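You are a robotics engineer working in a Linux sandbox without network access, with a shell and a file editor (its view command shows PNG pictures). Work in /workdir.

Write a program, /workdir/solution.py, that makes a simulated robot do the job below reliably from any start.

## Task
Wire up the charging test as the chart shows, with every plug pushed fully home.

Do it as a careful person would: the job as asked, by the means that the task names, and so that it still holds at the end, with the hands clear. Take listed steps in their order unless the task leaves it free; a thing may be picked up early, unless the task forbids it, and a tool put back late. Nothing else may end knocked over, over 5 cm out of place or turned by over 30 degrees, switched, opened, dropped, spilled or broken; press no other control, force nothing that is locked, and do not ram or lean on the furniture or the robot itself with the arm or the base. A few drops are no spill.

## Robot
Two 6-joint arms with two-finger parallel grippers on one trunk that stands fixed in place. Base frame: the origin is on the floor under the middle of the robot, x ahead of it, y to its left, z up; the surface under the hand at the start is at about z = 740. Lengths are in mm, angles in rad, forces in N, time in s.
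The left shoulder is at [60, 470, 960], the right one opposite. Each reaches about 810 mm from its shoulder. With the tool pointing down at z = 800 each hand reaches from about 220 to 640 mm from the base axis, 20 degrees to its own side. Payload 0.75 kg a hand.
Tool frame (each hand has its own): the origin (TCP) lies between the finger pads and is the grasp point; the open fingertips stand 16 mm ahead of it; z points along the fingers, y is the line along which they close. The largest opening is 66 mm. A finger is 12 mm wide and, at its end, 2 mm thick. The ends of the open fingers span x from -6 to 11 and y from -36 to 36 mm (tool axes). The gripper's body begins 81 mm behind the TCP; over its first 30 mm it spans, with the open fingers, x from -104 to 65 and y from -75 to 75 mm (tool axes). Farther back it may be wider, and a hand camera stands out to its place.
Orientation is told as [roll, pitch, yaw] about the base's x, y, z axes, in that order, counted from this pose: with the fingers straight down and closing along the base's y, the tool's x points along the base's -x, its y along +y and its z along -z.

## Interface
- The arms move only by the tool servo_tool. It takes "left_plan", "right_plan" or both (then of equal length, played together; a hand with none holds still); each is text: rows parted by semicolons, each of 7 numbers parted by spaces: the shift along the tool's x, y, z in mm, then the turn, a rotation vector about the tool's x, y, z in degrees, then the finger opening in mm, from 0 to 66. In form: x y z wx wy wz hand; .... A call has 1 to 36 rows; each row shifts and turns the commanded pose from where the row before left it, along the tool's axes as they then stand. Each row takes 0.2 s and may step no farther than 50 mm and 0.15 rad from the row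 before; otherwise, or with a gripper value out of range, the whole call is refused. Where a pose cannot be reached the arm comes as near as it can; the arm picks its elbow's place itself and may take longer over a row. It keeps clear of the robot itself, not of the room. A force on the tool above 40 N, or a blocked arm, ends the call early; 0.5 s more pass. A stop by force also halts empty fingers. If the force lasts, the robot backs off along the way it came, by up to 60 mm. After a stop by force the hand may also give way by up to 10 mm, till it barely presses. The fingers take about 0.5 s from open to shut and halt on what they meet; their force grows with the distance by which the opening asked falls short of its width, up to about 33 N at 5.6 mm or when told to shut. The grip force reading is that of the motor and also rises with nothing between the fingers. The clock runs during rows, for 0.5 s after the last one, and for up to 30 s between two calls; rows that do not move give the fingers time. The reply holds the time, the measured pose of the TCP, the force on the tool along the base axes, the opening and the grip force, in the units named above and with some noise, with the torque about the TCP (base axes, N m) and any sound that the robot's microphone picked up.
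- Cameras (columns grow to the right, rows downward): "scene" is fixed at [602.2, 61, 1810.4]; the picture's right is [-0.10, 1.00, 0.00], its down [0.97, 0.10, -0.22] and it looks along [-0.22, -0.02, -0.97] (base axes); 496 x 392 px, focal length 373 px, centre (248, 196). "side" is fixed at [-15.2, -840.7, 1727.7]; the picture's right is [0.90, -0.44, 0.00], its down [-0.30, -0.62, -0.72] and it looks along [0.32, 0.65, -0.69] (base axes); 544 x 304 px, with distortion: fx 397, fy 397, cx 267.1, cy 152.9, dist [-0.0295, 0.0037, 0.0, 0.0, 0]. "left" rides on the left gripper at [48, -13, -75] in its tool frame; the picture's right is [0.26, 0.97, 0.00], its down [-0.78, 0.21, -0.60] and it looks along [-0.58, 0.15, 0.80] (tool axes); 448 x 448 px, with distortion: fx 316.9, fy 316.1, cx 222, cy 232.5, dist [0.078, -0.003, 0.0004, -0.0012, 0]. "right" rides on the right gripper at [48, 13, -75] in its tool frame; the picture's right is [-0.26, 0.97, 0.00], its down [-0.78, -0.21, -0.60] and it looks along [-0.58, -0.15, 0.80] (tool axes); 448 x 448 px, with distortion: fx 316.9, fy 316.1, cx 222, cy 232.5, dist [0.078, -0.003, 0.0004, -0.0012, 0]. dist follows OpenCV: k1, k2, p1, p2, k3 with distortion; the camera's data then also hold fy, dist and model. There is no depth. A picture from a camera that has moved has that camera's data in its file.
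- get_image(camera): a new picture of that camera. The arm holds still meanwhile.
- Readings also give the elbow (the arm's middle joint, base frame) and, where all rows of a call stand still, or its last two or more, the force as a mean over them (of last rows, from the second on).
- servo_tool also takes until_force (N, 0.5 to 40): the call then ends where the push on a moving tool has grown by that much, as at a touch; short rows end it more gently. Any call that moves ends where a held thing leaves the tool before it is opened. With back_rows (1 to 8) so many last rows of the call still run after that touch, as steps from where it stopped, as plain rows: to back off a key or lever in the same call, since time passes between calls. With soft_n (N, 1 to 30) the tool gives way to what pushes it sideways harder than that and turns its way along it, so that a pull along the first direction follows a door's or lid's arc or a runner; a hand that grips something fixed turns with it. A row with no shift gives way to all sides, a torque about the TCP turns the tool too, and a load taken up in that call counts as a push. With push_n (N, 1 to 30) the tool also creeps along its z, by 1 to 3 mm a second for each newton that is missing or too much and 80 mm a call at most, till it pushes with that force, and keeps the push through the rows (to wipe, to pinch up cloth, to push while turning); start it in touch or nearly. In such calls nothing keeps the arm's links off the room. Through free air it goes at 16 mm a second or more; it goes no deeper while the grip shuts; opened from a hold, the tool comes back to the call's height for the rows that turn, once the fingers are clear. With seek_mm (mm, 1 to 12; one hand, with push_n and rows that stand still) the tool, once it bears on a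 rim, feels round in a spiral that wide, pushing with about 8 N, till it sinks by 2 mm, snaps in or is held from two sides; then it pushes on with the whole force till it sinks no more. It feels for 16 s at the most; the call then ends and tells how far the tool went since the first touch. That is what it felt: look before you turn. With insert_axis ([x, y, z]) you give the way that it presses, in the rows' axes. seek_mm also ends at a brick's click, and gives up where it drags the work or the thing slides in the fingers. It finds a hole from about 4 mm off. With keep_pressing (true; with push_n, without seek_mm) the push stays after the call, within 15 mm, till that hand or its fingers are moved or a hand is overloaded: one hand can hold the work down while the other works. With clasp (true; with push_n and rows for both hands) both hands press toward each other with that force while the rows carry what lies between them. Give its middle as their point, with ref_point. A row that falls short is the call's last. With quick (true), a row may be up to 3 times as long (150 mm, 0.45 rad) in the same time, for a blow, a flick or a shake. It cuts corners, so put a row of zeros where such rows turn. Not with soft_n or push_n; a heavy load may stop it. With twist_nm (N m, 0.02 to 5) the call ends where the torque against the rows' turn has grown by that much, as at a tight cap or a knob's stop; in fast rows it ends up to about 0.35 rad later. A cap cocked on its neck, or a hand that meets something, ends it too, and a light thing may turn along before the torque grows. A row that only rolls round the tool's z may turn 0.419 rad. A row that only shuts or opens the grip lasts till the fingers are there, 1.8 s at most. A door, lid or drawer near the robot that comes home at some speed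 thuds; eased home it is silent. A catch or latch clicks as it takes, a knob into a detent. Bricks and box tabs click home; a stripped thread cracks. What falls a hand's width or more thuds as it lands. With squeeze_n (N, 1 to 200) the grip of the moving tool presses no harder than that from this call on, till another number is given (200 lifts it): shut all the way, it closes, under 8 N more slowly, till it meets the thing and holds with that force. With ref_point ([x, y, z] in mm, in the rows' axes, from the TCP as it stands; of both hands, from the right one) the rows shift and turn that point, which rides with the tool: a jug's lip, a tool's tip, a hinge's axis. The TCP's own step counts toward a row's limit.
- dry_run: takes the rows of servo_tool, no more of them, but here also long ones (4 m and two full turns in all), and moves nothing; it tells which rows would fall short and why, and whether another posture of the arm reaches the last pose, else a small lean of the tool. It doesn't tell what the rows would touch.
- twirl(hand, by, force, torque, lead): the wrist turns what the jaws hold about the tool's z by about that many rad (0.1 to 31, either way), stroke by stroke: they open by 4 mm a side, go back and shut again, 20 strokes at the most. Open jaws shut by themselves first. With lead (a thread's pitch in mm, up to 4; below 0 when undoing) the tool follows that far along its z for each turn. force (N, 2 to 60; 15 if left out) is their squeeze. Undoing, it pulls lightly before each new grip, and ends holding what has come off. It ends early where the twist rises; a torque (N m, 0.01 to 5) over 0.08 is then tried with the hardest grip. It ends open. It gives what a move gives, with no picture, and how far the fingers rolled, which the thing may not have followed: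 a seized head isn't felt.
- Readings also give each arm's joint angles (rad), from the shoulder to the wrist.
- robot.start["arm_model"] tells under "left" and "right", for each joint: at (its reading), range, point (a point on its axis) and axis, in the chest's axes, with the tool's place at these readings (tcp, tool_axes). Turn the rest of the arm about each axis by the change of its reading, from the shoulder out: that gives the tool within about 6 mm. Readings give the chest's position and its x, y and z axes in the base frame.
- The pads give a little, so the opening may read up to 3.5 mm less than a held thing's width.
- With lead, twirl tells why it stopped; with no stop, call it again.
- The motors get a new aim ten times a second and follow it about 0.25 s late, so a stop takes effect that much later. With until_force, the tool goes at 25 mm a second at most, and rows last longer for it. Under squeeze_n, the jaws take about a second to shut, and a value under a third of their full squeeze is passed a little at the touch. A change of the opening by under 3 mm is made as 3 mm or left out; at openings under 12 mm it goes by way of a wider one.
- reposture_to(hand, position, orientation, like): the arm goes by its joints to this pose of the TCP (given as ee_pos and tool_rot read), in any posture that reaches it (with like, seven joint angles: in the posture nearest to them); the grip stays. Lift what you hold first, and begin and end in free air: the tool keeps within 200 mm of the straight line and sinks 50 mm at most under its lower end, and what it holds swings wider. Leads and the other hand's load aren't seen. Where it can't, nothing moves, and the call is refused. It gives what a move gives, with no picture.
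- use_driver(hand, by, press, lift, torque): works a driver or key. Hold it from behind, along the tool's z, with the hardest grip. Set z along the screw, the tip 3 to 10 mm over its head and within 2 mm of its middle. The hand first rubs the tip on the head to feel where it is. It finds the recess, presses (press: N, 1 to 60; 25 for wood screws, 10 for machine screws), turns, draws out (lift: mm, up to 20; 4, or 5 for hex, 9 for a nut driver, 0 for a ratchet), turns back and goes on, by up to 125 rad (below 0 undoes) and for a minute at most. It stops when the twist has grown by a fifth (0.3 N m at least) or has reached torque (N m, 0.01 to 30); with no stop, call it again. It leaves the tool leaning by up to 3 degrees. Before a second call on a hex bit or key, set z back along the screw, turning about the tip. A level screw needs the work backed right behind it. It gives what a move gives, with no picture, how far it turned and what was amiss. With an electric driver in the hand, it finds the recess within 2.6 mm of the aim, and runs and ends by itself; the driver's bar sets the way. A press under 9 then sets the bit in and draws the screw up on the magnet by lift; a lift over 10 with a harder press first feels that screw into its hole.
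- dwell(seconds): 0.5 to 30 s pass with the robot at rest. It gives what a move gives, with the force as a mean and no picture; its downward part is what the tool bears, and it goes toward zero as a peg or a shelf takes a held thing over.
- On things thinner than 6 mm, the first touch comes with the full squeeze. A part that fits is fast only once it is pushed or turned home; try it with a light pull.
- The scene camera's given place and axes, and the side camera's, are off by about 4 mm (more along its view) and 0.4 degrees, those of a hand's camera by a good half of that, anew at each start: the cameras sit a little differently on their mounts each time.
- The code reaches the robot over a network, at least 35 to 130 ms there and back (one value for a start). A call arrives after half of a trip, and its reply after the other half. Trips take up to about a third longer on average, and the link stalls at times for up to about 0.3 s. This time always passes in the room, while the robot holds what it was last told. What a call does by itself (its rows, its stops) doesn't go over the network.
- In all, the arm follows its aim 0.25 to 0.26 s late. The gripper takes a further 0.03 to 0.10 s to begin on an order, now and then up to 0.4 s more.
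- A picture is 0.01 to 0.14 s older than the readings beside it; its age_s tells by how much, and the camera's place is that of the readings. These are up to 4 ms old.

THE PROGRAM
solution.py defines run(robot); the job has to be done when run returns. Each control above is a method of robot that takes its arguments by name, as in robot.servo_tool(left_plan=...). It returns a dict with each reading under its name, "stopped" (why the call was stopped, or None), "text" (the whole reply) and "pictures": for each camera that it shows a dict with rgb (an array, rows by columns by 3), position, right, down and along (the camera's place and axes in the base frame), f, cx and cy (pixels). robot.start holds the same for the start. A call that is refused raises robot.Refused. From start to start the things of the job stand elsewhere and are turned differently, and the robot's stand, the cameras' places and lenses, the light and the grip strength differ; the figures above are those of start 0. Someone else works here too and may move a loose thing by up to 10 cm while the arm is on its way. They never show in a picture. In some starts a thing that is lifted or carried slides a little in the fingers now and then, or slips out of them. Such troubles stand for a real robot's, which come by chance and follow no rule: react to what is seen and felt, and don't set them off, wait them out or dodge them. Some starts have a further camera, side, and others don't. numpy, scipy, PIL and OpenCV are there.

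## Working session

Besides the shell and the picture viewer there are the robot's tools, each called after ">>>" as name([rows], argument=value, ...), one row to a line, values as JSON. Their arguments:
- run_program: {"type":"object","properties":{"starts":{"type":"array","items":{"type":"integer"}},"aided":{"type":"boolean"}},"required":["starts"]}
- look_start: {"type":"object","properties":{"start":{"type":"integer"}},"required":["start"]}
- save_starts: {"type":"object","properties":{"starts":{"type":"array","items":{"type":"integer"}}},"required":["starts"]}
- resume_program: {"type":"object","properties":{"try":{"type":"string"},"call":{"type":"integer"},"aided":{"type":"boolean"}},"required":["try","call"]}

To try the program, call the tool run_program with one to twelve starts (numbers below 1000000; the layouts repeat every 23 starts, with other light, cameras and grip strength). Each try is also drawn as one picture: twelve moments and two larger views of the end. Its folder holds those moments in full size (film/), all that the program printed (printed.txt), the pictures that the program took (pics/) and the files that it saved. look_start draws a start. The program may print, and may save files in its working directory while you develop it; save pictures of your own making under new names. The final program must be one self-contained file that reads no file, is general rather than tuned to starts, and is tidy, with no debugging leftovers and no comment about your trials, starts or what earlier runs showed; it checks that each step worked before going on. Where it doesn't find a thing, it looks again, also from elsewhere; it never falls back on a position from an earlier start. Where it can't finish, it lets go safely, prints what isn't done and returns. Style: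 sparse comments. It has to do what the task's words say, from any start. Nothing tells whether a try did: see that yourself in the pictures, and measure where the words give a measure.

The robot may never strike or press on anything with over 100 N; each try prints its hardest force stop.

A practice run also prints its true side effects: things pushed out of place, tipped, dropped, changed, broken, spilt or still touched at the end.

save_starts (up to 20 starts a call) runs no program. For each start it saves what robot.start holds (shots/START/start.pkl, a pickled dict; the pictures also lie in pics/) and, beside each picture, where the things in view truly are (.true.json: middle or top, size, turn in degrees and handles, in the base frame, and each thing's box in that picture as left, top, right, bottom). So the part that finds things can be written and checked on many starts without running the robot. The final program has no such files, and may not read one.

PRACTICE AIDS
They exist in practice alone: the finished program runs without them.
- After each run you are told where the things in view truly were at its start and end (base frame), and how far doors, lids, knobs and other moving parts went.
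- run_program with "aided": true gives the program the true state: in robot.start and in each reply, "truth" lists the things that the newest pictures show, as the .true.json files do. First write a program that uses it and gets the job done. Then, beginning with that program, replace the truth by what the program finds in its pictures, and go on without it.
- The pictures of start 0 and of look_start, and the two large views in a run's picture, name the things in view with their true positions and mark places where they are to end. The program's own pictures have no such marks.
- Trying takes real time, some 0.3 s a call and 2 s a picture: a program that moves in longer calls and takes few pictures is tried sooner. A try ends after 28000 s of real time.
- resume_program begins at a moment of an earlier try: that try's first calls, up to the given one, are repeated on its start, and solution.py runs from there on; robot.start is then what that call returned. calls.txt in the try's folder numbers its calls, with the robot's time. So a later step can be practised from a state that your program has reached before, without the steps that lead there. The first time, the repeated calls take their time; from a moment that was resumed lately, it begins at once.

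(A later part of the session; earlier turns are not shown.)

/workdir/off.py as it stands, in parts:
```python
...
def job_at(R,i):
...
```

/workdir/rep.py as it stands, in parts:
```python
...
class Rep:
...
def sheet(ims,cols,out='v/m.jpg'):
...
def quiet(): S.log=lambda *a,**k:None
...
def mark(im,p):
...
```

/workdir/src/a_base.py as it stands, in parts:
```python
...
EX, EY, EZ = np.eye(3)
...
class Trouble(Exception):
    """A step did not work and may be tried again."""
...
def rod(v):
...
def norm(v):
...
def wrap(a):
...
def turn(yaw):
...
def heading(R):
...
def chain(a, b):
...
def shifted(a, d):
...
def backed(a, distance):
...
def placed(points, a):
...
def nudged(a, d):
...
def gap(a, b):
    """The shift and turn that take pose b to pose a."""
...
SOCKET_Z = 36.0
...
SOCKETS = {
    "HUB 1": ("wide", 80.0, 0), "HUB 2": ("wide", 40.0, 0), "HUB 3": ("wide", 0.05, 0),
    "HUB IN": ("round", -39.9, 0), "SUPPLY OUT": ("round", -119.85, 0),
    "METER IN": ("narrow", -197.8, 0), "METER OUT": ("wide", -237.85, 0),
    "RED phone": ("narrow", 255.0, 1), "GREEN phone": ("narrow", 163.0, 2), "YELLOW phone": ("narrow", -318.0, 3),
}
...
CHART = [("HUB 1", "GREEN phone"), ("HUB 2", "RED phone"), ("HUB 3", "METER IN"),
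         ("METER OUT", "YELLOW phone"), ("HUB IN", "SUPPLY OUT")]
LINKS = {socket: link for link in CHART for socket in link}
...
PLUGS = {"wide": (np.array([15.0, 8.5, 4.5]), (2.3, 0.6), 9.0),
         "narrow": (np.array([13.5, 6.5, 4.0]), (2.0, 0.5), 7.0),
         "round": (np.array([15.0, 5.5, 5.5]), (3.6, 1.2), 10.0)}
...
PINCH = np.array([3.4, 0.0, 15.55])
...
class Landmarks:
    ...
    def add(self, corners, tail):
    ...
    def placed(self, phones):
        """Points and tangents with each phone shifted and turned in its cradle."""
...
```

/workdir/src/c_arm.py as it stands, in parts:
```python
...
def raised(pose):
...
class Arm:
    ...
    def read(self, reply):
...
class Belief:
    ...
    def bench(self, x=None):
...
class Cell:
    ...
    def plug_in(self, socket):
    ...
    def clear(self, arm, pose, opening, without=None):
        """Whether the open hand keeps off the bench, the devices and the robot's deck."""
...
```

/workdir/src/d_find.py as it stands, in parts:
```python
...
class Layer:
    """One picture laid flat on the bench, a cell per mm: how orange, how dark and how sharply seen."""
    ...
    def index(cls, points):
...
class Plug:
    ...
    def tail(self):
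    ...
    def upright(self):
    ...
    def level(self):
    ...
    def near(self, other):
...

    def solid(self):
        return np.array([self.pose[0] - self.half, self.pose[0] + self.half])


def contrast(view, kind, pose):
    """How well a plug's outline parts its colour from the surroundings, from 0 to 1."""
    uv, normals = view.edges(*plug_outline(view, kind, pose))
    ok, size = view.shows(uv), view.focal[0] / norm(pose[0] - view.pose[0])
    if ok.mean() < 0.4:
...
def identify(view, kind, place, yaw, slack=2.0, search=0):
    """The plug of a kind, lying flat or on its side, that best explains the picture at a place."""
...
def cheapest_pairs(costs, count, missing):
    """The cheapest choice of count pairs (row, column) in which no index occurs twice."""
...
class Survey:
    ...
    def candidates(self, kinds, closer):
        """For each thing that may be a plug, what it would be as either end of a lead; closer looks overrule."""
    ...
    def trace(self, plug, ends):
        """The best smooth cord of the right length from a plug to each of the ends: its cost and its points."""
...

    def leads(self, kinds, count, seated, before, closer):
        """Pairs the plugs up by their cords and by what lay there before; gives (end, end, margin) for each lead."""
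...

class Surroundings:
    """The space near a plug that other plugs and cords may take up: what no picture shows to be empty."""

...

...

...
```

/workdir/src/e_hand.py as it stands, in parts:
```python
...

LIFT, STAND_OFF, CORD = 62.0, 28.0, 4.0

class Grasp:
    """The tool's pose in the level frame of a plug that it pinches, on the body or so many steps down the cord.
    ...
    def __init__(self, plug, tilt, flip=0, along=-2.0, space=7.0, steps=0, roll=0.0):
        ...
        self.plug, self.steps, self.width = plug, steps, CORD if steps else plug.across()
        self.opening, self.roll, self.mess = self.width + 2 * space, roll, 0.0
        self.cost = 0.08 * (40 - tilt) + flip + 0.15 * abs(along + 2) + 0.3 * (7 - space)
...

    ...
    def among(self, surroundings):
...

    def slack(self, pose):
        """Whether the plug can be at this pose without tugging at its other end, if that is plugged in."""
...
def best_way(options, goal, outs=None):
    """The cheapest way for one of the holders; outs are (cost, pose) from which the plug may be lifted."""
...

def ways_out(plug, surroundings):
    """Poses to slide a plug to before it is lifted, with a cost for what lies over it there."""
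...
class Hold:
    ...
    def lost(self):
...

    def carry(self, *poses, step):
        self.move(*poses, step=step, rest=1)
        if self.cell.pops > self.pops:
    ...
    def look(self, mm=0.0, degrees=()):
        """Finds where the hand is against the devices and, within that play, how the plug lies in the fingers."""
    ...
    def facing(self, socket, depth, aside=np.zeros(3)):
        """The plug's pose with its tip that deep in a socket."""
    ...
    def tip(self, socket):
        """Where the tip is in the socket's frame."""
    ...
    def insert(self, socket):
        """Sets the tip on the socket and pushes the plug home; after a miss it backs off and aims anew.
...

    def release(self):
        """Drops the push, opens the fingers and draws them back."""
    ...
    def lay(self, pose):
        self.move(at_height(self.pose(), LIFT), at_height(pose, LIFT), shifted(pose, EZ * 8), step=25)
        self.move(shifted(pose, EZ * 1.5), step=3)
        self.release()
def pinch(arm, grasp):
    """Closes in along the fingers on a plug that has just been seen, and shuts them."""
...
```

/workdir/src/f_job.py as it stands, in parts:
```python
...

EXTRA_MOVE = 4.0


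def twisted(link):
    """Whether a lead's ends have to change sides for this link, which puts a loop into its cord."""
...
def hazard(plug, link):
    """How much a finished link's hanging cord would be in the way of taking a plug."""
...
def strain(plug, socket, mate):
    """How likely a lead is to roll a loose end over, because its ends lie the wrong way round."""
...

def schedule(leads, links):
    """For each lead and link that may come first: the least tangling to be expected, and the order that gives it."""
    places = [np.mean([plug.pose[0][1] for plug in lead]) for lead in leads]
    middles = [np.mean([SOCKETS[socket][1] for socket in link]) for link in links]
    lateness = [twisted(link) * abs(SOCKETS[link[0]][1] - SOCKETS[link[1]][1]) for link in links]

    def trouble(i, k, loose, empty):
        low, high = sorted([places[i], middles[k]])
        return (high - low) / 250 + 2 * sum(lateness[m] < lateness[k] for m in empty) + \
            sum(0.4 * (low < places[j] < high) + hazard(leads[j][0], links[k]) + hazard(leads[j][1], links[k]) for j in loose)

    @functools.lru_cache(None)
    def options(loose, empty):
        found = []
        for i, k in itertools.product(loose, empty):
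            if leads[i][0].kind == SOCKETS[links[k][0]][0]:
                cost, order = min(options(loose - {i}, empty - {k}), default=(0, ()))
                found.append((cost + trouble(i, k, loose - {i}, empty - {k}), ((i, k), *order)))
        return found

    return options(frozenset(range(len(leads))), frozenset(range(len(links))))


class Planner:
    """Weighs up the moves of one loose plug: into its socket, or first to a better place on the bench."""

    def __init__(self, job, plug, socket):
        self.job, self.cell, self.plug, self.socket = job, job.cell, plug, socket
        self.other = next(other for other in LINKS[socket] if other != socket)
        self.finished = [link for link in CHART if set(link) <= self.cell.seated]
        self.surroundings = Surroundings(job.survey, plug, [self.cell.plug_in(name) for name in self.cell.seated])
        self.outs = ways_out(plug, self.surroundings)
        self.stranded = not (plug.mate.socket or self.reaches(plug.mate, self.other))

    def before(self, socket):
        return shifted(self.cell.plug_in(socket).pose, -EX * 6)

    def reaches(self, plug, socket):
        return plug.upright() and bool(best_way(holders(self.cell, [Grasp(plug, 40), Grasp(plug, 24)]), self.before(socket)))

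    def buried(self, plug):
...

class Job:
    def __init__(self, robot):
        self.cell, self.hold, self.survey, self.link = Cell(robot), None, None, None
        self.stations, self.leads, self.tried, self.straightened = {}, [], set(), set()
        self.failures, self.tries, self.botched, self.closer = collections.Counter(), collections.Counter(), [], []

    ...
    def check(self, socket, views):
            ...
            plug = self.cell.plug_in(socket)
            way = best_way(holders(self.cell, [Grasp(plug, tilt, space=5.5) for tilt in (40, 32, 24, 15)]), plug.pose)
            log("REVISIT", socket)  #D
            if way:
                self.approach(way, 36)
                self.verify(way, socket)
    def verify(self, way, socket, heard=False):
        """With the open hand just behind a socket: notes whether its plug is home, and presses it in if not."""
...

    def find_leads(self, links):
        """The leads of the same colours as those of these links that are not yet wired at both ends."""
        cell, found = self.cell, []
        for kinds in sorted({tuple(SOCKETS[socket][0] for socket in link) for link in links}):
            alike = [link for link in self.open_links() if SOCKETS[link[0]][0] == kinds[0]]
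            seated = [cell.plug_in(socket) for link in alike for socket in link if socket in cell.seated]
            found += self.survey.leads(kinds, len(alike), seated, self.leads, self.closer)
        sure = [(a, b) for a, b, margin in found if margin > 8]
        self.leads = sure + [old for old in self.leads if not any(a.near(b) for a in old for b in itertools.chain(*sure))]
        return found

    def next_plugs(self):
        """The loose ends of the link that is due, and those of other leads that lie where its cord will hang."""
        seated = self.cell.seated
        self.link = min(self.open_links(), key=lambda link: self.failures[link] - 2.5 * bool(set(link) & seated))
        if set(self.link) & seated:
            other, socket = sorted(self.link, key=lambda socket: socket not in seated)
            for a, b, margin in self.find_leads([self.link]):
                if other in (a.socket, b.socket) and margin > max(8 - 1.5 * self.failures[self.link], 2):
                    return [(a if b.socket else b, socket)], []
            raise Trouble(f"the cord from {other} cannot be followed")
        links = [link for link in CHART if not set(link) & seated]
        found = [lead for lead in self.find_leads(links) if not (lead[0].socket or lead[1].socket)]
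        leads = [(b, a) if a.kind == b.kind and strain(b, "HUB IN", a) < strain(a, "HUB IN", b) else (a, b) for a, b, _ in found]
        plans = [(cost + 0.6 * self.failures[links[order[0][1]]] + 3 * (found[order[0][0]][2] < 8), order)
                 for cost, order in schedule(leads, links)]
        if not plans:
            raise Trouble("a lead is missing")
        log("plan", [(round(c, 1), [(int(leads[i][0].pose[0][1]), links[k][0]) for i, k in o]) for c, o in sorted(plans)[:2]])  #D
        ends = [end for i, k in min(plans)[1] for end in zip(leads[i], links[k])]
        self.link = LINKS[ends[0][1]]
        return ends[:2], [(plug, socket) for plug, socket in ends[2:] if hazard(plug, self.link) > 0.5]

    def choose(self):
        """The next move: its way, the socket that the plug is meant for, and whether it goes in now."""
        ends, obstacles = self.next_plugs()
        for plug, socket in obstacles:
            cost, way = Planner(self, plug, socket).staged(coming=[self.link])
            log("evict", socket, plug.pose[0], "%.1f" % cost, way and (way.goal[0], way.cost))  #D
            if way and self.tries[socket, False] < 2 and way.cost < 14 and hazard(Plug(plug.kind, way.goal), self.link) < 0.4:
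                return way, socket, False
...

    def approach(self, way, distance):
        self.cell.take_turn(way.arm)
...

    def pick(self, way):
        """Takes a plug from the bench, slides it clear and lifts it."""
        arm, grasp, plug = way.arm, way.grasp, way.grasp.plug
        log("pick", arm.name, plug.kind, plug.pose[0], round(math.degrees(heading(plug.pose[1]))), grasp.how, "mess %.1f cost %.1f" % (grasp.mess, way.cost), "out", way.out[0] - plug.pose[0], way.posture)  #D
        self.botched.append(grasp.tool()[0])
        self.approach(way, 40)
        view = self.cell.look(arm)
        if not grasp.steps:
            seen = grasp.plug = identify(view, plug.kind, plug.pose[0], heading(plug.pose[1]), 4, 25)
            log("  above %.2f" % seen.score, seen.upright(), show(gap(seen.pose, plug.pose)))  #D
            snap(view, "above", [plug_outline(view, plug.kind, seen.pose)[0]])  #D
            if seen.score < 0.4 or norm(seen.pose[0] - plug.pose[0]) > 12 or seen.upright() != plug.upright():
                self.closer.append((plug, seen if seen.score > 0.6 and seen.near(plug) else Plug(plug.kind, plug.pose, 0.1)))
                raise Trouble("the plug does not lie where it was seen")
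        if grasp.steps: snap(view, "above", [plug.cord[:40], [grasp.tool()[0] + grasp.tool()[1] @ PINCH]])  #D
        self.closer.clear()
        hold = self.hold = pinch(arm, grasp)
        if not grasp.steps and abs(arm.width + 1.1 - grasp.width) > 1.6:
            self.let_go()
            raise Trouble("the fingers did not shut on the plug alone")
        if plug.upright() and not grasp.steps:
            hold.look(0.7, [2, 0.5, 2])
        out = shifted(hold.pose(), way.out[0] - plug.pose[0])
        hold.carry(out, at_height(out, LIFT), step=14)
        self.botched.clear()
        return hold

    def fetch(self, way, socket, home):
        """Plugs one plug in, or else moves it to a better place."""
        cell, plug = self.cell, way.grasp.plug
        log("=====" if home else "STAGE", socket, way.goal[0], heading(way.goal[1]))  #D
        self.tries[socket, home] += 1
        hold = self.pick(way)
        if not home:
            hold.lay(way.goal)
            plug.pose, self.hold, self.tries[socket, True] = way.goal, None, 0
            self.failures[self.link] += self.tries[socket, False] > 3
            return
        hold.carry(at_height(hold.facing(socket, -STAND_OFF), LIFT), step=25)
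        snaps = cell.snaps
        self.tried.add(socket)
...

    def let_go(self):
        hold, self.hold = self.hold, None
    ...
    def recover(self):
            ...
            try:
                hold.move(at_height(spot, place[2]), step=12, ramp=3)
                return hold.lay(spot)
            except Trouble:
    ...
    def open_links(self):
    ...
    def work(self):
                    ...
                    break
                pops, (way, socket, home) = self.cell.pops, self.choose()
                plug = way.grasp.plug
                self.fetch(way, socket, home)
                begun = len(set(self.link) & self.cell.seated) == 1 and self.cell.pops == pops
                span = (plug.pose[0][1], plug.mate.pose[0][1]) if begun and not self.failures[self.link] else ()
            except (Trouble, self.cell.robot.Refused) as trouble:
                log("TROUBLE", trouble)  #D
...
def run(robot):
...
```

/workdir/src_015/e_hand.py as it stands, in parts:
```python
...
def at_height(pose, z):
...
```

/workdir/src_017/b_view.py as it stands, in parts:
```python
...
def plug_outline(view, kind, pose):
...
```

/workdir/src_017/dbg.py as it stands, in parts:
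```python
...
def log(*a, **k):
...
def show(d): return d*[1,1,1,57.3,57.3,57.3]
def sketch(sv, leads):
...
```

```bash
cd /workdir; cp -r src src_018; cat ed.py; python3 - <<'E'
import re
p='src/e_hand.py';s=open(p).read()
a=s.index('    def slack(self, pose):');b=s.index('def ways_out(')
s=s[:a]+'''    def headroom(self, pose):
        """How high the plug may be raised over a pose without tugging at its other end; None if it is too far off."""
        mate, reach = self.plug.mate, 225 - 2.3 * self.steps
        if not (mate and mate.socket):
            return math.inf
        then, now = (norm(placed(PINCH, chain(p, self.pose))[:2] - mate.tail()[:2]) for p in (pose, self.plug.level()))
        return max(LIFT, SOCKET_Z + math.sqrt(max(reach ** 2 - then ** 2, 0))) if then < max(now + 1, reach) else None

    def fits(self, arm, pose=None):
        """Whether the arm has room to hold the plug so at a pose, by default where it lies."""
        tool = chain(pose or self.plug.level(), self.pose)
        return max(map(arm.links.room, arm.postures(tool))) > 0.06 and arm.cell.clear(arm, tool, self.opening, self.plug.socket)


class Landing:
    """How the hanging end of a hoisted lead comes to lie as the held end is brought down to a pose.

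    It is let down behind that pose, on the side to which the cord curls, and then tips over flat.
    """

    def __init__(self, kind, pose, side, back, aside):
        self.aim = placed(np.array([-back, side * aside, 0]), pose)
        place = placed(np.array([-0.9 * back - 8, side * (0.85 * aside - 8), 0]), pose)
        yaw = side * math.radians(10 + 0.42 * back + 0.35 * max(70 - aside, 0))
        self.plug = Plug(kind, (np.r_[place[:2], PLUGS[kind][0][2]], pose[1] @ turn(yaw)))


class Way:
    """One arm's way to take a plug, slide it out and bring it to a goal, with the wrist bent to one side."""

    def __init__(self, arm, grasp, bend, out, goal):
        self.arm, self.grasp, self.bend, self.out, self.cost = arm, grasp, bend, out, math.inf
        self.goal = goal[0] + EZ * 2.5 * abs(grasp.roll), goal[1] @ rod(EX * grasp.roll)
        self.before = shifted(self.goal, -EX * (STAND_OFF + 3) * (goal[0][2] > 20))
        start, lifted = backed(grasp.tool(), 40), self.tools(out, at_height(out, LIFT))
        self.posture = arm.postures(raised(start))[bend]
        ease = self.ease(self.tools(at_height(self.before, LIFT), self.goal))
        ease = ease > 0.06 and min(ease, self.ease([raised(start), start, grasp.tool(), *lifted]))
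        if ease > 0.06 and all(grasp.headroom(pose) and grasp.fits(arm, shifted(pose, EZ * z))
                               for z in (0, 15, 30) for pose in (self.goal, out)):
            self.cost = grasp.cost + 20 * max(0, 0.25 - ease)

    def tools(self, *poses):
        return [chain(pose, self.grasp.pose) for pose in poses]

    def ease(self, tools):
        postures = [self.arm.postures(tool)[self.bend] for tool in tools]
        room = min(map(self.arm.links.room, postures))
        return room if room < 0.06 else min(room, self.arm.ease(tools[1:], postures[0]))

    def carries(self):
        """Routes that keep the cord off the bench as far as its length allows."""
        for top in (150, 105, LIFT):
            yield [at_height(pose, min(top, self.grasp.headroom(self.goal if i else pose))) for i, pose in enumerate((self.out, self.before))]

    def hoists(self, landing):
        """Routes that raise the lead till it hangs, if possible over its other end, and let it down again."""
        x, y, _ = self.grasp.plug.mate.pose[0]
        for share, pitch, yaw in itertools.product((1, 0.6, 0), (0, 0.5), (0, -0.45, 0.45)):
            R = turn(yaw * self.arm.side)
            places = landing.aim[:2] + np.outer([share, 0], [min(x, -130), y] - landing.aim[:2])
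            tops = [(np.r_[place, HOIST + 45 * pitch] + R[:, 0] * (55 - 28 * pitch), R @ rod(-EY * pitch)) for place in places]
            yield [*tops, at_height(self.before, 40)]

    def route(self, landing=None):
        """The poses through the air on the first route that the arm can follow, or None."""
        routes = self.hoists(landing) if landing else self.carries()
        return next((via for via in routes if self.ease(self.tools(at_height(self.out, LIFT), *via, self.goal)) > 0.06), None)


def holders(cell, grasps):
    """The arms and grasps that can take a plug where it lies, the best first."""
    return [(arm, grasp) for grasp in sorted(grasps, key=lambda grasp: grasp.cost) for arm in cell.arms.values() if grasp.fits(arm)]


def find_ways(options, goal, outs=None):
    """A way for each arm, style of grasp and bend of the wrist, the cheapest first; outs are (cost, pose) to lift from."""
    found, done = [], set()
    for arm, grasp in options:
        if (arm, grasp.style) not in done and grasp.headroom(goal) and grasp.fits(arm, goal):
            done.add((arm, grasp.style))
            for bend in (0, 1):
                for extra, out in outs or [(0, grasp.plug.level())]:
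                    way = Way(arm, grasp, bend, out, goal)
                    if way.cost < math.inf:
                        way.cost += extra / (1 + grasp.steps / 8)
                        found.append(way)
                        break
    return sorted(found, key=lambda way: way.cost)


'''+s[b:]
s=s.replace("LIFT, STAND_OFF, CORD = 62.0, 28.0, 4.0","LIFT, HOIST, STAND_OFF, CORD = 62.0, 355.0, 28.0, 4.0")
s=s.replace("self.opening, self.roll, self.mess = self.width + 2 * space, roll, 0.0","self.opening, self.roll, self.style, self.mess = self.width + 2 * space, roll, (tilt, flip, steps), 0.0")
s=s.replace('''    def carry(self, *poses, step):
        self.move(*poses, step=step, rest=1)''','''    def carry(self, *poses, step, rest=1):
        self.move(*poses, step=step, rest=rest)''')
s=s.replace('''        self.move(at_height(self.pose(), LIFT), at_height(pose, LIFT), shifted(pose, EZ * 8), step=25)
''','''        self.move(shifted(pose, EZ * 8), step=20)
''')
s=s.replace('''    def release(self):''','''    def pull(self):
        """Pulls the plug out of its socket."""
        for force in (12, 15, 18, 22, 27):
            self.move(shifted(self.pose(), -EX * 2), push=-force, ramp=2)
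            if self.cell.pops > self.pops or self.tip(self.plug.socket)[0] < -3:
                self.cell.seated.discard(self.plug.socket)
                self.move(self.facing(self.plug.socket, -STAND_OFF), step=12, ramp=2)
                self.pops = self.cell.pops
                return
        self.release()
        raise Trouble("the plug does not come out")

    def release(self):''')
open(p,'w').write(s)

p='src/d_find.py';s=open(p).read()
s=s.replace('''    def solid(self):
        return np.array([self.pose[0] - self.half, self.pose[0] + self.half])
''','''    def solid(self):
        return np.array([self.pose[0] - self.half, self.pose[0] + self.half])

    def curl(self):
        """The angle by which the cord turns to the left on its way from this plug."""
        dx, dy, _ = np.diff(self.cord, axis=0).T
        return wrap(np.diff(np.arctan2(dy, dx))).sum()
''')
a=s.index('    def leads(self, kinds');b=s.index('class Surroundings')
s=s[:a]+'''    def leads(self, kinds, count, seated, memory):
        """Pairs the plugs up by their cords and by what is remembered; gives (end, end, margin) for each lead.

        A plug whose other end is not found gets a stand-in of score 0 where its cord is lost.
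        """
        ends = [[plug if plug.kind == kind else None for kind in kinds] for plug in seated] + self.candidates(kinds, memory.closer)
        plugs = [max(filter(None, options), key=lambda plug: plug.score) for options in ends]
        traces = [self.trace(plug, plugs) for plug in plugs]
        cords = np.array([trace[0] for trace in traces]).reshape(len(plugs), len(plugs))
        cords[:, :len(seated)] = cords[:len(seated)].T - 40
        cords[:len(seated)] = cords[:, :len(seated)].T
        costs, doubts = np.full(cords.shape, np.inf), memory.doubts(plugs)
        for i, j in itertools.permutations(range(len(ends)), 2):
            a, b = ends[i][0], ends[j][1]
            if a and b and not (a.socket and b.socket) and norm(a.tail() - b.tail()) < self.LENGTH:
                costs[i, j] = (cords[i, j] + cords[j, i]) / 2 + 30 * (2 - a.score - b.score) + doubts[i, j]
        total, chosen = cheapest_pairs(costs, count, 75)
        leads = []
        for i, j in chosen:
            others, a, b = costs.copy(), ends[i][0], ends[j][1]
            others[i, j] = others[j, i] = np.inf
            a.cord, b.cord = traces[i][1][j], traces[j][1][i]
            a.mate, b.mate = b, a
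            for end in (a, b):
                if end.socket and len(end.cord) > 60:
                    end.mate.cord = end.cord[::-1]
            leads.append((a, b, cheapest_pairs(others, count, 75)[0] - total))
            log("  lead", *[(p.socket or p.pose[0][:2].round(), round(math.degrees(heading(p.pose[1]))), round(p.score, 2)) for p in (a, b)], "cost %.0f margin %.0f" % (costs[i, j], leads[-1][2]))  #D
        singles = [i for i, plug in enumerate(plugs) if i not in itertools.chain(*chosen) and plug.score > 0.6]
        for i in sorted(singles, key=lambda i: -plugs[i].score)[:max(count - len(leads), sum(i < len(seated) for i in singles))]:
            plug, first = plugs[i], plugs[i] is ends[i][0]
            plug.cord, plug.mate = traces[i][1][i], Plug(kinds[first], (traces[i][1][i][-1], np.eye(3)), 0.0)
            plug.mate.cord, plug.mate.mate = plug.cord[::-1], plug
            leads.append((plug, plug.mate, 0) if first else (plug.mate, plug, 0))
            log("  single", plug.kind, plug.socket or plug.pose[0][:2].round(), round(plug.score, 2))  #D
        sketch(self, leads)  #D
        return leads

    def litter(self, plug, hoisted):
        """A map of the area in square mm of other plugs and cords near each cell, once this plug is taken away."""
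        clutter, lines = self.clutter.copy(), [(plug.cord[:None if hoisted else 30], 7)]
        lines += [(np.array([end.tail(), 2 * end.pose[0] - end.tail()]), 19) for end in (plug, plug.mate)[:1 + hoisted]]
        for line, width in lines:
            cv2.polylines(clutter, [np.array(Layer.index(line), np.int32).T[:, ::-1].copy()], False, 0, width)
        return cv2.GaussianBlur(clutter, (0, 0), 20) * 2 * math.pi * 20 ** 2


class Memory:
    """What earlier surveys, closer looks and the robot's own moves tell about the leads."""

    def __init__(self):
        self.leads, self.closer, self.laid = [], [], {}

    def keep(self, found):
        sure = [(a, b) for a, b, margin in found if margin > 8]
        self.leads = sure + [old for old in self.leads if not any(a.near(b) for a in old for b in itertools.chain(*sure))]

    def doubts(self, plugs):
        """What speaks against each two of these plugs being the ends of one lead."""
        doubts = np.zeros((len(plugs), len(plugs)))
        for old in self.leads:
            places = [np.array([plug.near(end) for plug in plugs]) for end in old]
            if all(map(any, places)):
                doubts += np.array([0, 10, -8])[sum(place | place[:, None] for place in places)]
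        for (i, first), (j, other) in itertools.permutations(enumerate(plugs), 2):
            if first.socket in self.laid:
                doubts[[i, j], [j, i]] -= 20 * math.exp(-(norm(other.pose[0] - self.laid[first.socket]) / 35) ** 2)
        return doubts


'''+s[b:]
open(p,'w').write(s)

p='src/f_job.py';s=open(p).read()
s=s.replace('EXTRA_MOVE = 4.0\n','EXTRA_MOVE = 5.0\nMove = collections.namedtuple("Move", "cost way via landing socket home")\n')
a=s.index('def schedule(');b=s.index('class Job:')
s=s[:a]+'''def schedule(leads, links):
    """For each lead and link that may come first: the least tangling to be expected if they do."""
    places = [np.mean([plug.pose[0][1] for plug in lead]) for lead in leads]
    middles = [np.mean([SOCKETS[socket][1] for socket in link]) for link in links]
    lateness = [twisted(link) * abs(SOCKETS[link[0]][1] - SOCKETS[link[1]][1]) for link in links]

    def trouble(i, k, loose, empty):
        buried = [[hazard(plug, links[k]) for plug in leads[j]] for j in loose]
        return ((places[i] - middles[k]) / 200) ** 2 + 3 * sum(lateness[m] < lateness[k] for m in empty) + \\
            sum(0.6 * sum(ends) + 2.5 * min(ends) for ends in buried)

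    @functools.lru_cache(None)
    def options(loose, empty):
        return [(min(options(loose - {i}, empty - {k}), default=[0])[0] + trouble(i, k, loose - {i}, empty - {k}), i, k)
                for i, k in itertools.product(loose, empty) if leads[i][0].kind == SOCKETS[links[k][0]][0]]

    return sorted(options(frozenset(range(len(leads))), frozenset(range(len(links)))))


class Planner:
    """Weighs up the moves of one plug: into its socket, or first to a better place on the bench.

    A lead that is loose at both ends is hoisted clear of the others and let down on a free place.
    """

    def __init__(self, job, plug, socket, cost=0.0):
        self.job, self.cell, self.plug, self.socket, self.cost = job, job.cell, plug, socket, cost
        self.other = next(other for other in LINKS[socket] if other != socket)
        self.finished = [link for link in CHART if set(link) <= self.cell.seated]
        self.surroundings = Surroundings(job.survey, plug, [self.cell.plug_in(s) for s in self.cell.seated if s != plug.socket])
        self.outs = [(0, shifted(plug.pose, -EX * (STAND_OFF + plug.nose)))] if plug.socket else ways_out(plug, self.surroundings)
        self.litter = job.survey.litter(plug, not plug.mate.socket)

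    def before(self, socket):
        return shifted(self.cell.plug_in(socket).pose, -EX * 6)

    def crowding(self, plug):
        """What it costs to take a plug from this place later, for the things around it."""
        x, y, _ = place = plug.pose[0] - 5 * plug.pose[1][:, 0]
        return 0.025 * self.litter[Layer.index(place)] + 5 * max((hazard(plug, link) for link in self.finished), default=0) + \\
            3 * sum(math.exp(-(norm(place - spoilt) / 30) ** 2) for spoilt in self.job.spoilt) + 99 * (x < -235 or not -470 < y < 400)

    def stranding(self, plug, socket, turning):
        """What it costs to bring a plug to its socket from about this place, for the arms' reach."""
        costs = []
        for dy, yaw in itertools.product((-18, 18), {-turning, turning}):
            lying = Plug(plug.kind, nudged(plug.pose, np.array([0, dy, 0, 0, 0, yaw])))
            ways = find_ways(holders(self.cell, [Grasp(lying, 40), Grasp(lying, 24)]), self.before(socket))
            costs.append(next((way.cost for way in ways if way.route()), 2 * EXTRA_MOVE))
        return np.mean(costs)

    def landings(self, way, home):
        """Places for the lead's other end, the cheapest first, apart from reach."""
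        if self.plug.mate.socket:
            return [(0.0, None)]
        side = 1 if self.plug.curl() < 3 * LINKS[self.socket].index(self.socket) - 1.5 else -1
        found = []
        for back, aside in itertools.product((50, 80, 110, 140, 170), (40, 70, 100, 135, 170)):
            landing = Landing(self.plug.mate.kind, (way.before[0], turn(heading(way.before[1]))), side, back, aside)
            cost = self.crowding(landing.plug) + 6 * math.exp(-(aside / 60) ** 2 - (back / 120) ** 2)
            found.append((cost * (1 if home else 0.4) + 0.004 * norm([back - 100, aside - 110]), landing))
        return sorted(found, key=lambda option: option[0])

    def holders(self, grasps):
        for grasp in grasps:
            grasp.among(self.surroundings)
            grasp.cost += 4 * sum(norm(grasp.tool()[0] - place) < 6 for place in self.job.botched)
        return holders(self.cell, grasps)

    def cheapest(self, options, goal, home, cost, limit):
        """The cheapest move to a goal, if it stays under the limit."""
        best, ways = None, find_ways([option for option in options if cost + option[1].cost < limit], goal, self.outs)
        for extra, landing in self.landings(ways[0], home) if ways else ():
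            way, via = next(((way, via) for way in ways if cost + extra + way.cost < limit and (via := way.route(landing))), (None, None))
            if way and landing and home:
                extra += self.stranding(landing.plug, self.other, 0.2)
            if way and cost + extra + way.cost < limit:
                limit = cost + extra + way.cost
                best = Move(limit, way, via, landing, self.socket, home)
        return best

    def direct(self, limit):
        """The best move that plugs in now."""
        grasps = [Grasp(self.plug, tilt, 0, along, space) for tilt, along, space
                  in itertools.product((40, 32, 24, 15), (-8, -5, -2, 1, 4), (7, 4.5)) if self.plug.upright()]
        into_phone = SOCKETS[self.socket][2] > 0 and not self.plug.mate.socket
        cost = self.cost + 3 * self.job.tries[self.socket, True] + into_phone
        return self.cheapest(self.holders(grasps), self.before(self.socket), True, cost, limit)

    def spots(self):
        """Places on the bench for the plug, with what they cost apart from reach."""
        plug, mate = self.plug, self.plug.mate
        for x, y, yaw in itertools.product(range(-80, -221 if mate.socket else -141, -20), range(-420, 421, 30), (0, -0.6, 0.6)):
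            spot = Plug(plug.kind, (np.array([x, y, plug.half[2]]), turn(yaw)))
            cost = 0.003 * norm(spot.pose[0] - self.before(self.socket)[0]) + 0.6 * abs(yaw)
            if not mate.socket:
                yield cost + self.crowding(spot), spot
            elif norm(spot.pose[0] - plug.pose[0]) > 35 and norm(spot.tail() - mate.tail()) < 215:
                yield cost + self.crowding(spot) + strain(spot, self.socket, mate) + 0.3 * abs(wrap(yaw - heading(plug.pose[1]))), spot

    def staged(self, limit):
        """The best move that lays the plug down elsewhere."""
        plug, shifts = self.plug, self.job.tries[self.socket, False]
        base, best = self.cost + EXTRA_MOVE + 3 * shifts + 3 * (not plug.mate.socket), None
        if base + 1 >= limit:
            return None
        roll = 0 if plug.upright() else (0.6, -0.6)[shifts % 2]
        grasps = [Grasp(plug, *how, roll=roll) for how in itertools.product((40, 24, 10, -10), (0, 1), (-9, -2, 5), (7, 4.5))]
        grasps += [Grasp(plug, tilt, flip, 0, 5.5, steps) for tilt, flip, steps
                   in itertools.product((40, 20, 0), (0, 1), range(6, 40, 3))]
        options = self.holders(grasps)[:36]
        for cost, spot in sorted(self.spots(), key=lambda option: option[0])[:200 if options else 0]:
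            if base + cost + options[0][1].cost < limit:
                cost += base + self.stranding(spot, self.socket, 0)
                best = self.cheapest(options, at_height(spot.pose, plug.pose[0][2]), False, cost, limit) or best
                limit = best.cost if best else limit
        return best


'''+s[b:]
s=s.replace('''        self.stations, self.leads, self.tried, self.straightened = {}, [], set(), set()
        self.failures, self.tries, self.botched, self.closer = collections.Counter(), collections.Counter(), [], []''',
'''        self.stations, self.memory, self.tried, self.straightened = {}, Memory(), set(), set()
        self.failures, self.tries, self.botched, self.spoilt = collections.Counter(), collections.Counter(), [], []''')
s=s.replace('''            way = best_way(holders(self.cell, [Grasp(plug, tilt, space=5.5) for tilt in (40, 32, 24, 15)]), plug.pose)
            log("REVISIT", socket)  #D
            if way:
''','''            log("REVISIT", socket)  #D
            for way in find_ways(holders(self.cell, [Grasp(plug, tilt, space=5.5) for tilt in (40, 32, 24, 15)]), plug.pose)[:1]:
''')
a=s.index('    def find_leads(');b=s.index('    def approach(')
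s=s[:a]+'''    def find_leads(self, links):
        """The leads of the same colours as those of these links that are not yet wired at both ends."""
        cell, found = self.cell, []
        for kinds in sorted({tuple(SOCKETS[socket][0] for socket in link) for link in links}):
            alike = [link for link in self.open_links() if SOCKETS[link[0]][0] == kinds[0]]
            seated = [cell.plug_in(socket) for link in alike for socket in link if socket in cell.seated]
            found += self.survey.leads(kinds, len(alike), seated, self.memory)
        self.memory.keep(found)
        return found

    def first_end(self):
        """The best move that begins a link."""
        links = self.open_links()
        leads = [(b, a) if a.kind == b.kind and a.curl() < b.curl() else (a, b) for a, b, _ in self.find_leads(links)]
        plans, best = sorted((cost + 0.6 * self.failures[links[k]], i, k) for cost, i, k in schedule(leads, links)), None
        log("plan", [(round(c, 1), int(leads[i][0].pose[0][1]), links[k][0]) for c, i, k in plans[:4]])  #D
        planners = [Planner(self, plug, socket, cost - plans[0][0]) for cost, i, k in plans[:3]
                    for plug, socket in zip(leads[i], links[k]) if plug.score and cost < plans[0][0] + 2.5]
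        for weigh, planner in itertools.product((Planner.direct, Planner.staged), planners):
            self.link = LINKS[planner.socket]
            best = weigh(planner, best.cost if best else 60) or best
            log("   option", weigh.__name__, planner.socket, planner.plug.pose[0], best and round(best.cost, 1))  #D
        return best

    def second_end(self):
        """The best move that goes on with a link; if its loose end gives too much trouble, the link is begun anew."""
        first, socket = sorted(self.link, key=lambda socket: socket not in self.cell.seated)
        a, b, margin = next(lead for lead in self.find_leads([self.link]) if first in (lead[0].socket, lead[1].socket))
        plug, failures, best = a if b.socket else b, self.failures[self.link], None
        if plug.score and (margin > 8 or failures > 1):
            planner = Planner(self, plug, socket)
            best = planner.direct(60) if margin > max(8 - failures, 4) else None
            log("   option direct", best and round(best.cost, 1))  #D
            best = planner.staged(best.cost if best else 60) or best
        if failures and not SOCKETS[first][2]:
            self.spoilt.append(self.memory.laid.get(first, plug.pose[0]))
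            best = Planner(self, plug.mate, first, 22 - 4 * failures).direct(best.cost if best else 60) or best
        return best

    def choose(self):
        begun = [link for link in self.open_links() if set(link) & self.cell.seated]
        self.link = min(begun, key=self.failures.__getitem__, default=None)
        move = self.second_end() if begun else self.first_end()
        if not move:
            raise Trouble("no plug was found that can be taken")
        self.link = LINKS[move.socket]
        return move

'''+s[b:]
a=s.index('    def pick(self, way):');b=s.index('    def let_go(')
s=s[:a]+'''    def pick(self, way):
        """Takes a plug from the bench, slides it clear and lifts it."""
        arm, grasp, plug = way.arm, way.grasp, way.grasp.plug
        log("pick", arm.name, plug.kind, plug.pose[0], round(math.degrees(heading(plug.pose[1]))), grasp.how, "mess %.1f cost %.1f" % (grasp.mess, way.cost), "out", way.out[0] - plug.pose[0], way.posture)  #D
        self.botched.append(grasp.tool()[0])
        self.approach(way, 40)
        view = self.cell.look(arm)
        if not grasp.steps:
            seen = grasp.plug = identify(view, plug.kind, plug.pose[0], heading(plug.pose[1]), 4, 25)
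            log("  above %.2f" % seen.score, seen.upright(), show(gap(seen.pose, plug.pose)))  #D
            snap(view, "above", [plug_outline(view, plug.kind, seen.pose)[0]])  #D
            if seen.score < 0.4 or norm(seen.pose[0] - plug.pose[0]) > 12 or seen.upright() != plug.upright():
                self.memory.closer.append((plug, seen if seen.score > 0.6 and seen.near(plug) else Plug(plug.kind, plug.pose, 0.1)))
                raise Trouble("the plug does not lie where it was seen")
        if grasp.steps: snap(view, "above", [plug.cord[:40], [grasp.tool()[0] + grasp.tool()[1] @ PINCH]])  #D
        self.memory.closer.clear()
        hold = self.hold = pinch(arm, grasp)
        if not grasp.steps and abs(arm.width + 1.1 - grasp.width) > 1.6:
            self.let_go()
            raise Trouble("the fingers did not shut on the plug alone")
        if plug.upright() and not grasp.steps:
            hold.look(0.7, [2, 0.5, 2])
        out = shifted(hold.pose(), way.out[0] - plug.pose[0])
        hold.carry(out, at_height(out, LIFT), step=14)
        self.botched.clear()

    def unplug(self, way):
        """Takes a plug out of its socket again and lifts it."""
        log("UNPLUG", way.grasp.plug.socket)  #D
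        self.approach(way, 36)
        self.cell.look(way.arm)
        hold = pinch(way.arm, way.grasp)
        hold.pull()
        self.hold, self.failures[self.link] = hold, 0
        hold.carry(at_height(way.out, LIFT), step=14)
        for socket in self.link:
            self.tries[socket, True] = self.tries[socket, False] = 0

    def fetch(self, move):
        """Plugs one plug in, or else moves it to a better place."""
        cell, way, socket, plug = self.cell, move.way, move.socket, move.way.grasp.plug
        log("=====" if move.home else "STAGE", socket, way.goal[0], round(heading(way.goal[1]), 1), "cost %.1f" % move.cost, move.landing and (move.landing.plug.pose[0], round(math.degrees(heading(move.landing.plug.pose[1])))), [p[0] for p in move.via])  #D
        self.tries[socket, move.home] += 1
        (self.unplug if plug.socket else self.pick)(way)
        self.hold.carry(move.via[0], step=25)
        if move.landing:
            self.hold.carry(move.via[1], step=15, rest=8)
            self.memory.laid[socket] = move.landing.plug.pose[0]
        self.hold.carry(move.via[-1], step=20)
        if not move.home:
            self.hold.lay(way.goal)
            plug.pose, self.hold, self.tries[socket, True] = way.goal, None, 0
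            self.failures[self.link] += self.tries[socket, False] > 1
            if plug.mate.socket:
                self.memory.laid[plug.mate.socket] = plug.pose[0]
            return
        snaps = cell.snaps
        self.tried.add(socket)
        self.hold.insert(socket)
        self.let_go()
        plug.pose = cell.plug_in(socket).pose
        self.straightened.discard(socket)
        cell.seated.add(socket)
        self.verify(way, socket, cell.snaps > snaps)
        self.tries[socket, True] = self.tries[socket, False] = self.failures[self.link] = 0
        log("SEATED", socket)  #D

'''+s[b:]
s=s.replace('''                hold.move(at_height(spot, place[2]), step=12, ramp=3)
''','''                hold.move(at_height(spot, place[2]), at_height(spot, LIFT), step=12, ramp=3)
''')
s=s.replace('''                pops, (way, socket, home) = self.cell.pops, self.choose()
                plug = way.grasp.plug
                self.fetch(way, socket, home)
                begun = len(set(self.link) & self.cell.seated) == 1 and self.cell.pops == pops
                span = (plug.pose[0][1], plug.mate.pose[0][1]) if begun and not self.failures[self.link] else ()
''','''                pops, move = self.cell.pops, self.choose()
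                self.fetch(move)
                begun = move.home and move.landing and self.cell.pops == pops
                span = (SOCKETS[move.socket][1], move.landing.plug.pose[0][1]) if begun else ()
''')
open(p,'w').write(s)
E
./mk.sh a_ b_ c_ d_ e_ f_; cat > q6.py <<'E'
from off import *
import sys
ims=[]
for spec in sys.argv[1:]:
    run,*calls=spec.split(':');R=Rep(run)
    for i in map(int,calls):
        quiet();job=job_at(R,i);t0=time.time()
        S.log=lambda *a,**k:print('   ',*a) if not str(a[0]).startswith(('   cand','  lead')) else None
        print(run,i,sorted(job.cell.seated))
        if os.environ.get('F'):
            for l in S.CHART: job.failures[l]=int(os.environ['F'])
        try:
            m=job.choose();way=m.way;plug=way.grasp.plug
            print('    PICK',m.socket,m.home,'%.1f'%m.cost,way.arm.name,plug.kind,plug.pose[0],way.grasp.how,'mess %.1f cost %.1f'%(way.grasp.mess,way.cost),'out',way.out[0]-plug.pose[0],'goal',way.goal[0],round(S.heading(way.goal[1]),1),m.landing and (m.landing.plug.pose[0],round(np.degrees(S.heading(m.landing.plug.pose[1])))),[p[0].round() for p in m.via])
            im=job.survey.im.copy();f=lambda P:((np.array(P)[:,:2]-S.Layer.CORNER)[:,::-1]).astype(np.int32)
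            cv2.polylines(im,[f([plug.pose[0],*[p[0] for p in m.via],way.goal[0]])],False,(0,0,255),1)
            if m.landing: mark(im,m.landing.plug)
            im=np.ascontiguousarray(im[::-1,::-1][10:350,90:1030]);im=cv2.resize(im,None,fx=.8,fy=.8,interpolation=cv2.INTER_AREA);cv2.putText(im,'%s %d'%(run[-7:],i),(3,16),0,.55,(0,0,255),2);ims.append(im)
        except S.Trouble as t: print('    TROUBLE',t)
        print('    time %.1f'%(time.time()-t0))
if ims: sheet(ims,2,'v/a.jpg')
E
for r in 018_start3 018_start11 018_start10 017_start13 016_start0 018_start8; do echo -n "$r: "; grep "^\[[0-9]*\] plan" runs/$r/say.txt | cut -d' ' -f1 | tr -d '[]' | head -8 | tr '\n' ' '; echo; done; python3 --version
```

```text
def sub(p,*prs):
    p='/workdir/src/'+p;s=open(p).read()
    for a,b in zip(prs[::2],prs[1::2]):
        assert s.count(a)==1,(a,s.count(a)); s=s.replace(a,b)
    open(p,'w').write(s)
018_start3: 35 66 101 313 407 442 528 613 
018_start11: 37 70 167 356 430 462 611 
018_start10: 37 110 190 294 328 363 491 523 
017_start13: 61 111 203 235 360 444 530 568 
016_start0: 35 163 244 322 354 465 
018_start8: 35 116 200 231 354 388 495 
Python 3.13.15
```

```bash
cd /workdir; python3 q6.py 018_start3:35 018_start11:37 018_start10:37 017_start13:61 016_start0:35 018_start8:35 2>&1 | sed 's/array//g;s/  */ /g;s/\[ /[/g' | cut -c1-260
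```

```text
018_start3 35 []
 plan [(np.float64(3.3), 34, 'HUB 3'), (np.float64(3.4), -136, 'HUB IN'), (np.float64(3.5), -293, 'METER OUT'), (np.float64(3.5), 72, 'HUB 3')]
 option direct HUB 3 [-58.39 34.95 4.18] 1.7
 option direct METER IN [-78.97 -70.16 3.85] 1.7
 option direct HUB IN [-127.53 -136.53 5.46] 0.3
 option direct SUPPLY OUT [-149.8 -238.28 5.64] 0.3
 option direct METER OUT [-83.94 -293.65 4.26] 0.3
 option direct YELLOW phone [-90.77 -398.04 3.78] 0.3
 option staged HUB 3 [-58.39 34.95 4.18] 0.3
 option staged METER IN [-78.97 -70.16 3.85] 0.3
 option staged HUB IN [-127.53 -136.53 5.46] 0.3
 option staged SUPPLY OUT [-149.8 -238.28 5.64] 0.3
 option staged METER OUT [-83.94 -293.65 4.26] 0.3
 option staged YELLOW phone [-90.77 -398.04 3.78] 0.3
 PICK HUB IN True 0.3 right round [-127.53 -136.53 5.46] (40, 0, -2, 7, 0) mess 0.0 cost 0.0 out [0. 0. 0.] goal [-21. -39.9 36. ] 0.0 (([-159. , -146.65, 5.5 ]), -56) [([-95., -238., 355.]), ([-107., -175., 355.]), ([-52., -40., 40.])]
 time 18.3
018_start11 37 []
 plan [(np.float64(2.3), -131, 'HUB IN'), (np.float64(2.4), 50, 'HUB 3'), (np.float64(2.8), -278, 'METER OUT'), (np.float64(3.8), 176, 'HUB 3')]
 option direct HUB IN [-72. -131.97 5.34] 0.1
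 option direct SUPPLY OUT [-98.63 -232.35 5.49] 0.1
 option direct HUB 3 [-168.38 50.33 4.27] 0.1
 option direct METER IN [-107.29 -33.19 3.84] 0.1
 option direct METER OUT [-129.29 -278.71 4.33] 0.1
 option direct YELLOW phone [-168.82 -375.08 3.83] 0.1
 option staged HUB IN [-72. -131.97 5.34] 0.1
 option staged SUPPLY OUT [-98.63 -232.35 5.49] 0.1
 option staged HUB 3 [-168.38 50.33 4.27] 0.1
 option staged METER IN [-107.29 -33.19 3.84] 0.1
 option staged METER OUT [-129.29 -278.71 4.33] 0.1
 option staged YELLOW phone [-168.82 -375.08 3.83] 0.1
 PICK HUB IN True 0.1 right round [-72. -131.97 5.34] (40, 0, -2, 7, 0) mess 0.0 cost 0.0 out [0. 0. 0.] goal [-21. -39.9 36. ] 0.0 (([-159. , -146.65, 5.5 ]), -56) [([-75., -232., 355.]), ([-107., -175., 355.]), ([-52., -40., 40.])]
 time 13.3
018_start10 37 []
 plan [(np.float64(2.4), -34, 'HUB IN'), (np.float64(2.4), -334, 'METER OUT'), (np.float64(2.5), 154, 'HUB 3'), (np.float64(3.0), 195, 'HUB 3')]
 option direct HUB IN [-172.78 -34.44 5.39] 0.3
 option direct SUPPLY OUT [-148.27 -135.69 5.37] 0.3
 option direct METER OUT [-55.38 -334.81 4.07] 0.3
 option direct YELLOW phone [-47.85 -438.53 3.78] 0.3
 option direct HUB 3 [-77.56 154.53 4.31] 0.3
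 option direct METER IN [-115.75 53.02 3.86] 0.3
 option staged HUB IN [-172.78 -34.44 5.39] 0.3
 option staged SUPPLY OUT [-148.27 -135.69 5.37] 0.3
 option staged METER OUT [-55.38 -334.81 4.07] 0.3
 option staged YELLOW phone [-47.85 -438.53 3.78] 0.3
 option staged HUB 3 [-77.56 154.53 4.31] 0.3
 option staged METER IN [-115.75 53.02 3.86] 0.3
 PICK HUB IN True 0.3 right round [-172.78 -34.44 5.39] (40, 0, -2, 7, 0) mess 0.0 cost 0.0 out [0. 0. 0.] goal [-21. -39.9 36. ] 0.0 (([-105. , -146.65, 5.5 ]), -31) [([-93., -136., 355.]), ([-47., -175., 355.]), ([-52., -40., 40.])]
 time 15.2
017_start13 61 []
 plan [(np.float64(2.2), -125, 'HUB IN'), (np.float64(2.5), 31, 'HUB 3'), (np.float64(2.7), -319, 'METER OUT'), (np.float64(5.6), 31, 'METER OUT')]
 option direct HUB IN [-73.2 -125.46 5.38] 0.3
 option direct SUPPLY OUT [-96.45 -226.89 5.41] 0.3
 option direct HUB 3 [-71.64 31.15 4.18] 0.3
 option direct METER IN [-89.48 -70.55 3.78] 0.3
 option direct METER OUT [-131.28 -319.02 4.2 ] 0.3
 option direct YELLOW phone [-80.53 -409.4 3.78] 0.3
 option staged HUB IN [-73.2 -125.46 5.38] 0.3
 option staged SUPPLY OUT [-96.45 -226.89 5.41] 0.3
 option staged HUB 3 [-71.64 31.15 4.18] 0.3
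 option staged METER IN [-89.48 -70.55 3.78] 0.3
 option staged METER OUT [-131.28 -319.02 4.2 ] 0.3
 option staged YELLOW phone [-80.53 -409.4 3.78] 0.3
 PICK HUB IN True 0.3 right round [-73.2 -125.46 5.38] (40, 0, -2, 7, 0) mess 0.0 cost 0.0 out [0. 0. 0.] goal [-21. -39.9 36. ] 0.0 (([-105. , -146.65, 5.5 ]), -31) [([-75., -227., 355.]), ([-47., -175., 355.]), ([-52., -40., 40.])]
 time 11.7
016_start0 35 []
 plan [(np.float64(2.9), -128, 'HUB IN'), (np.float64(2.9), 36, 'HUB 3'), (np.float64(3.3), -266, 'METER OUT'), (np.float64(3.9), 62, 'HUB 3')]
 option direct HUB IN [-83.85 -128.7 5.33] 0.2
 option direct SUPPLY OUT [-110.65 -229.11 5.53] 0.2
 option direct HUB 3 [-71.97 36.98 4.34] 0.2
 option direct METER IN [-76.4 -69.14 3.9 ] 0.2
 option direct METER OUT [-204.74 -266.73 4.48] 0.2
 option direct YELLOW phone [-163.95 -362.19 3.91] 0.2
 option staged HUB IN [-83.85 -128.7 5.33] 0.2
 option staged SUPPLY OUT [-110.65 -229.11 5.53] 0.2
 option staged HUB 3 [-71.97 36.98 4.34] 0.2
 option staged METER IN [-76.4 -69.14 3.9 ] 0.2
 option staged METER OUT [-204.74 -266.73 4.48] 0.2
 option staged YELLOW phone [-163.95 -362.19 3.91] 0.2
 PICK HUB IN True 0.2 right round [-83.85 -128.7 5.33] (40, 0, -2, 7, 0) mess 0.0 cost 0.0 out [0. 0. 0.] goal [-21. -39.9 36. ] 0.0 (([-132. , -146.65, 5.5 ]), -44) [([-75., -229., 355.]), ([-77., -175., 355.]), ([-52., -40., 40.])]
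 time 12.2
018_start8 35 []
 single narrow [-43. -444.] 0.96
 plan [(np.float64(1.8), -123, 'HUB IN'), (np.float64(2.2), 53, 'HUB 3'), (np.float64(2.2), -398, 'METER OUT'), (np.float64(4.8), 277, 'HUB 3')]
 option direct HUB IN [-118.85 -123.17 5.47] 0.6
 option direct SUPPLY OUT [-112.49 -227.13 5.45] 0.6
 option direct HUB 3 [-205.45 53.27 4.2 ] 0.6
 option direct METER IN [-147.9 -33.9 3.82] 0.6
 option direct YELLOW phone [-43.27 -444.22 3.68] 0.6
 option staged HUB IN [-118.85 -123.17 5.47] 0.6
 option staged SUPPLY OUT [-112.49 -227.13 5.45] 0.6
 option staged HUB 3 [-205.45 53.27 4.2 ] 0.6
 option staged METER IN [-147.9 -33.9 3.82] 0.6
 option staged YELLOW phone [-43.27 -444.22 3.68] 0.6
 PICK HUB IN True 0.6 left round [-118.85 -123.17 5.47] (40, 0, -2, 7, 0) mess 0.0 cost 0.0 out [0. 0. 0.] goal [-21. -39.9 36. ] 0.0 (([-105. , -176.4, 5.5]), -31) [([-93., -245., 378.]), ([-65., -228., 378.]), ([-52., -40., 40.])]
 time 10.9
```

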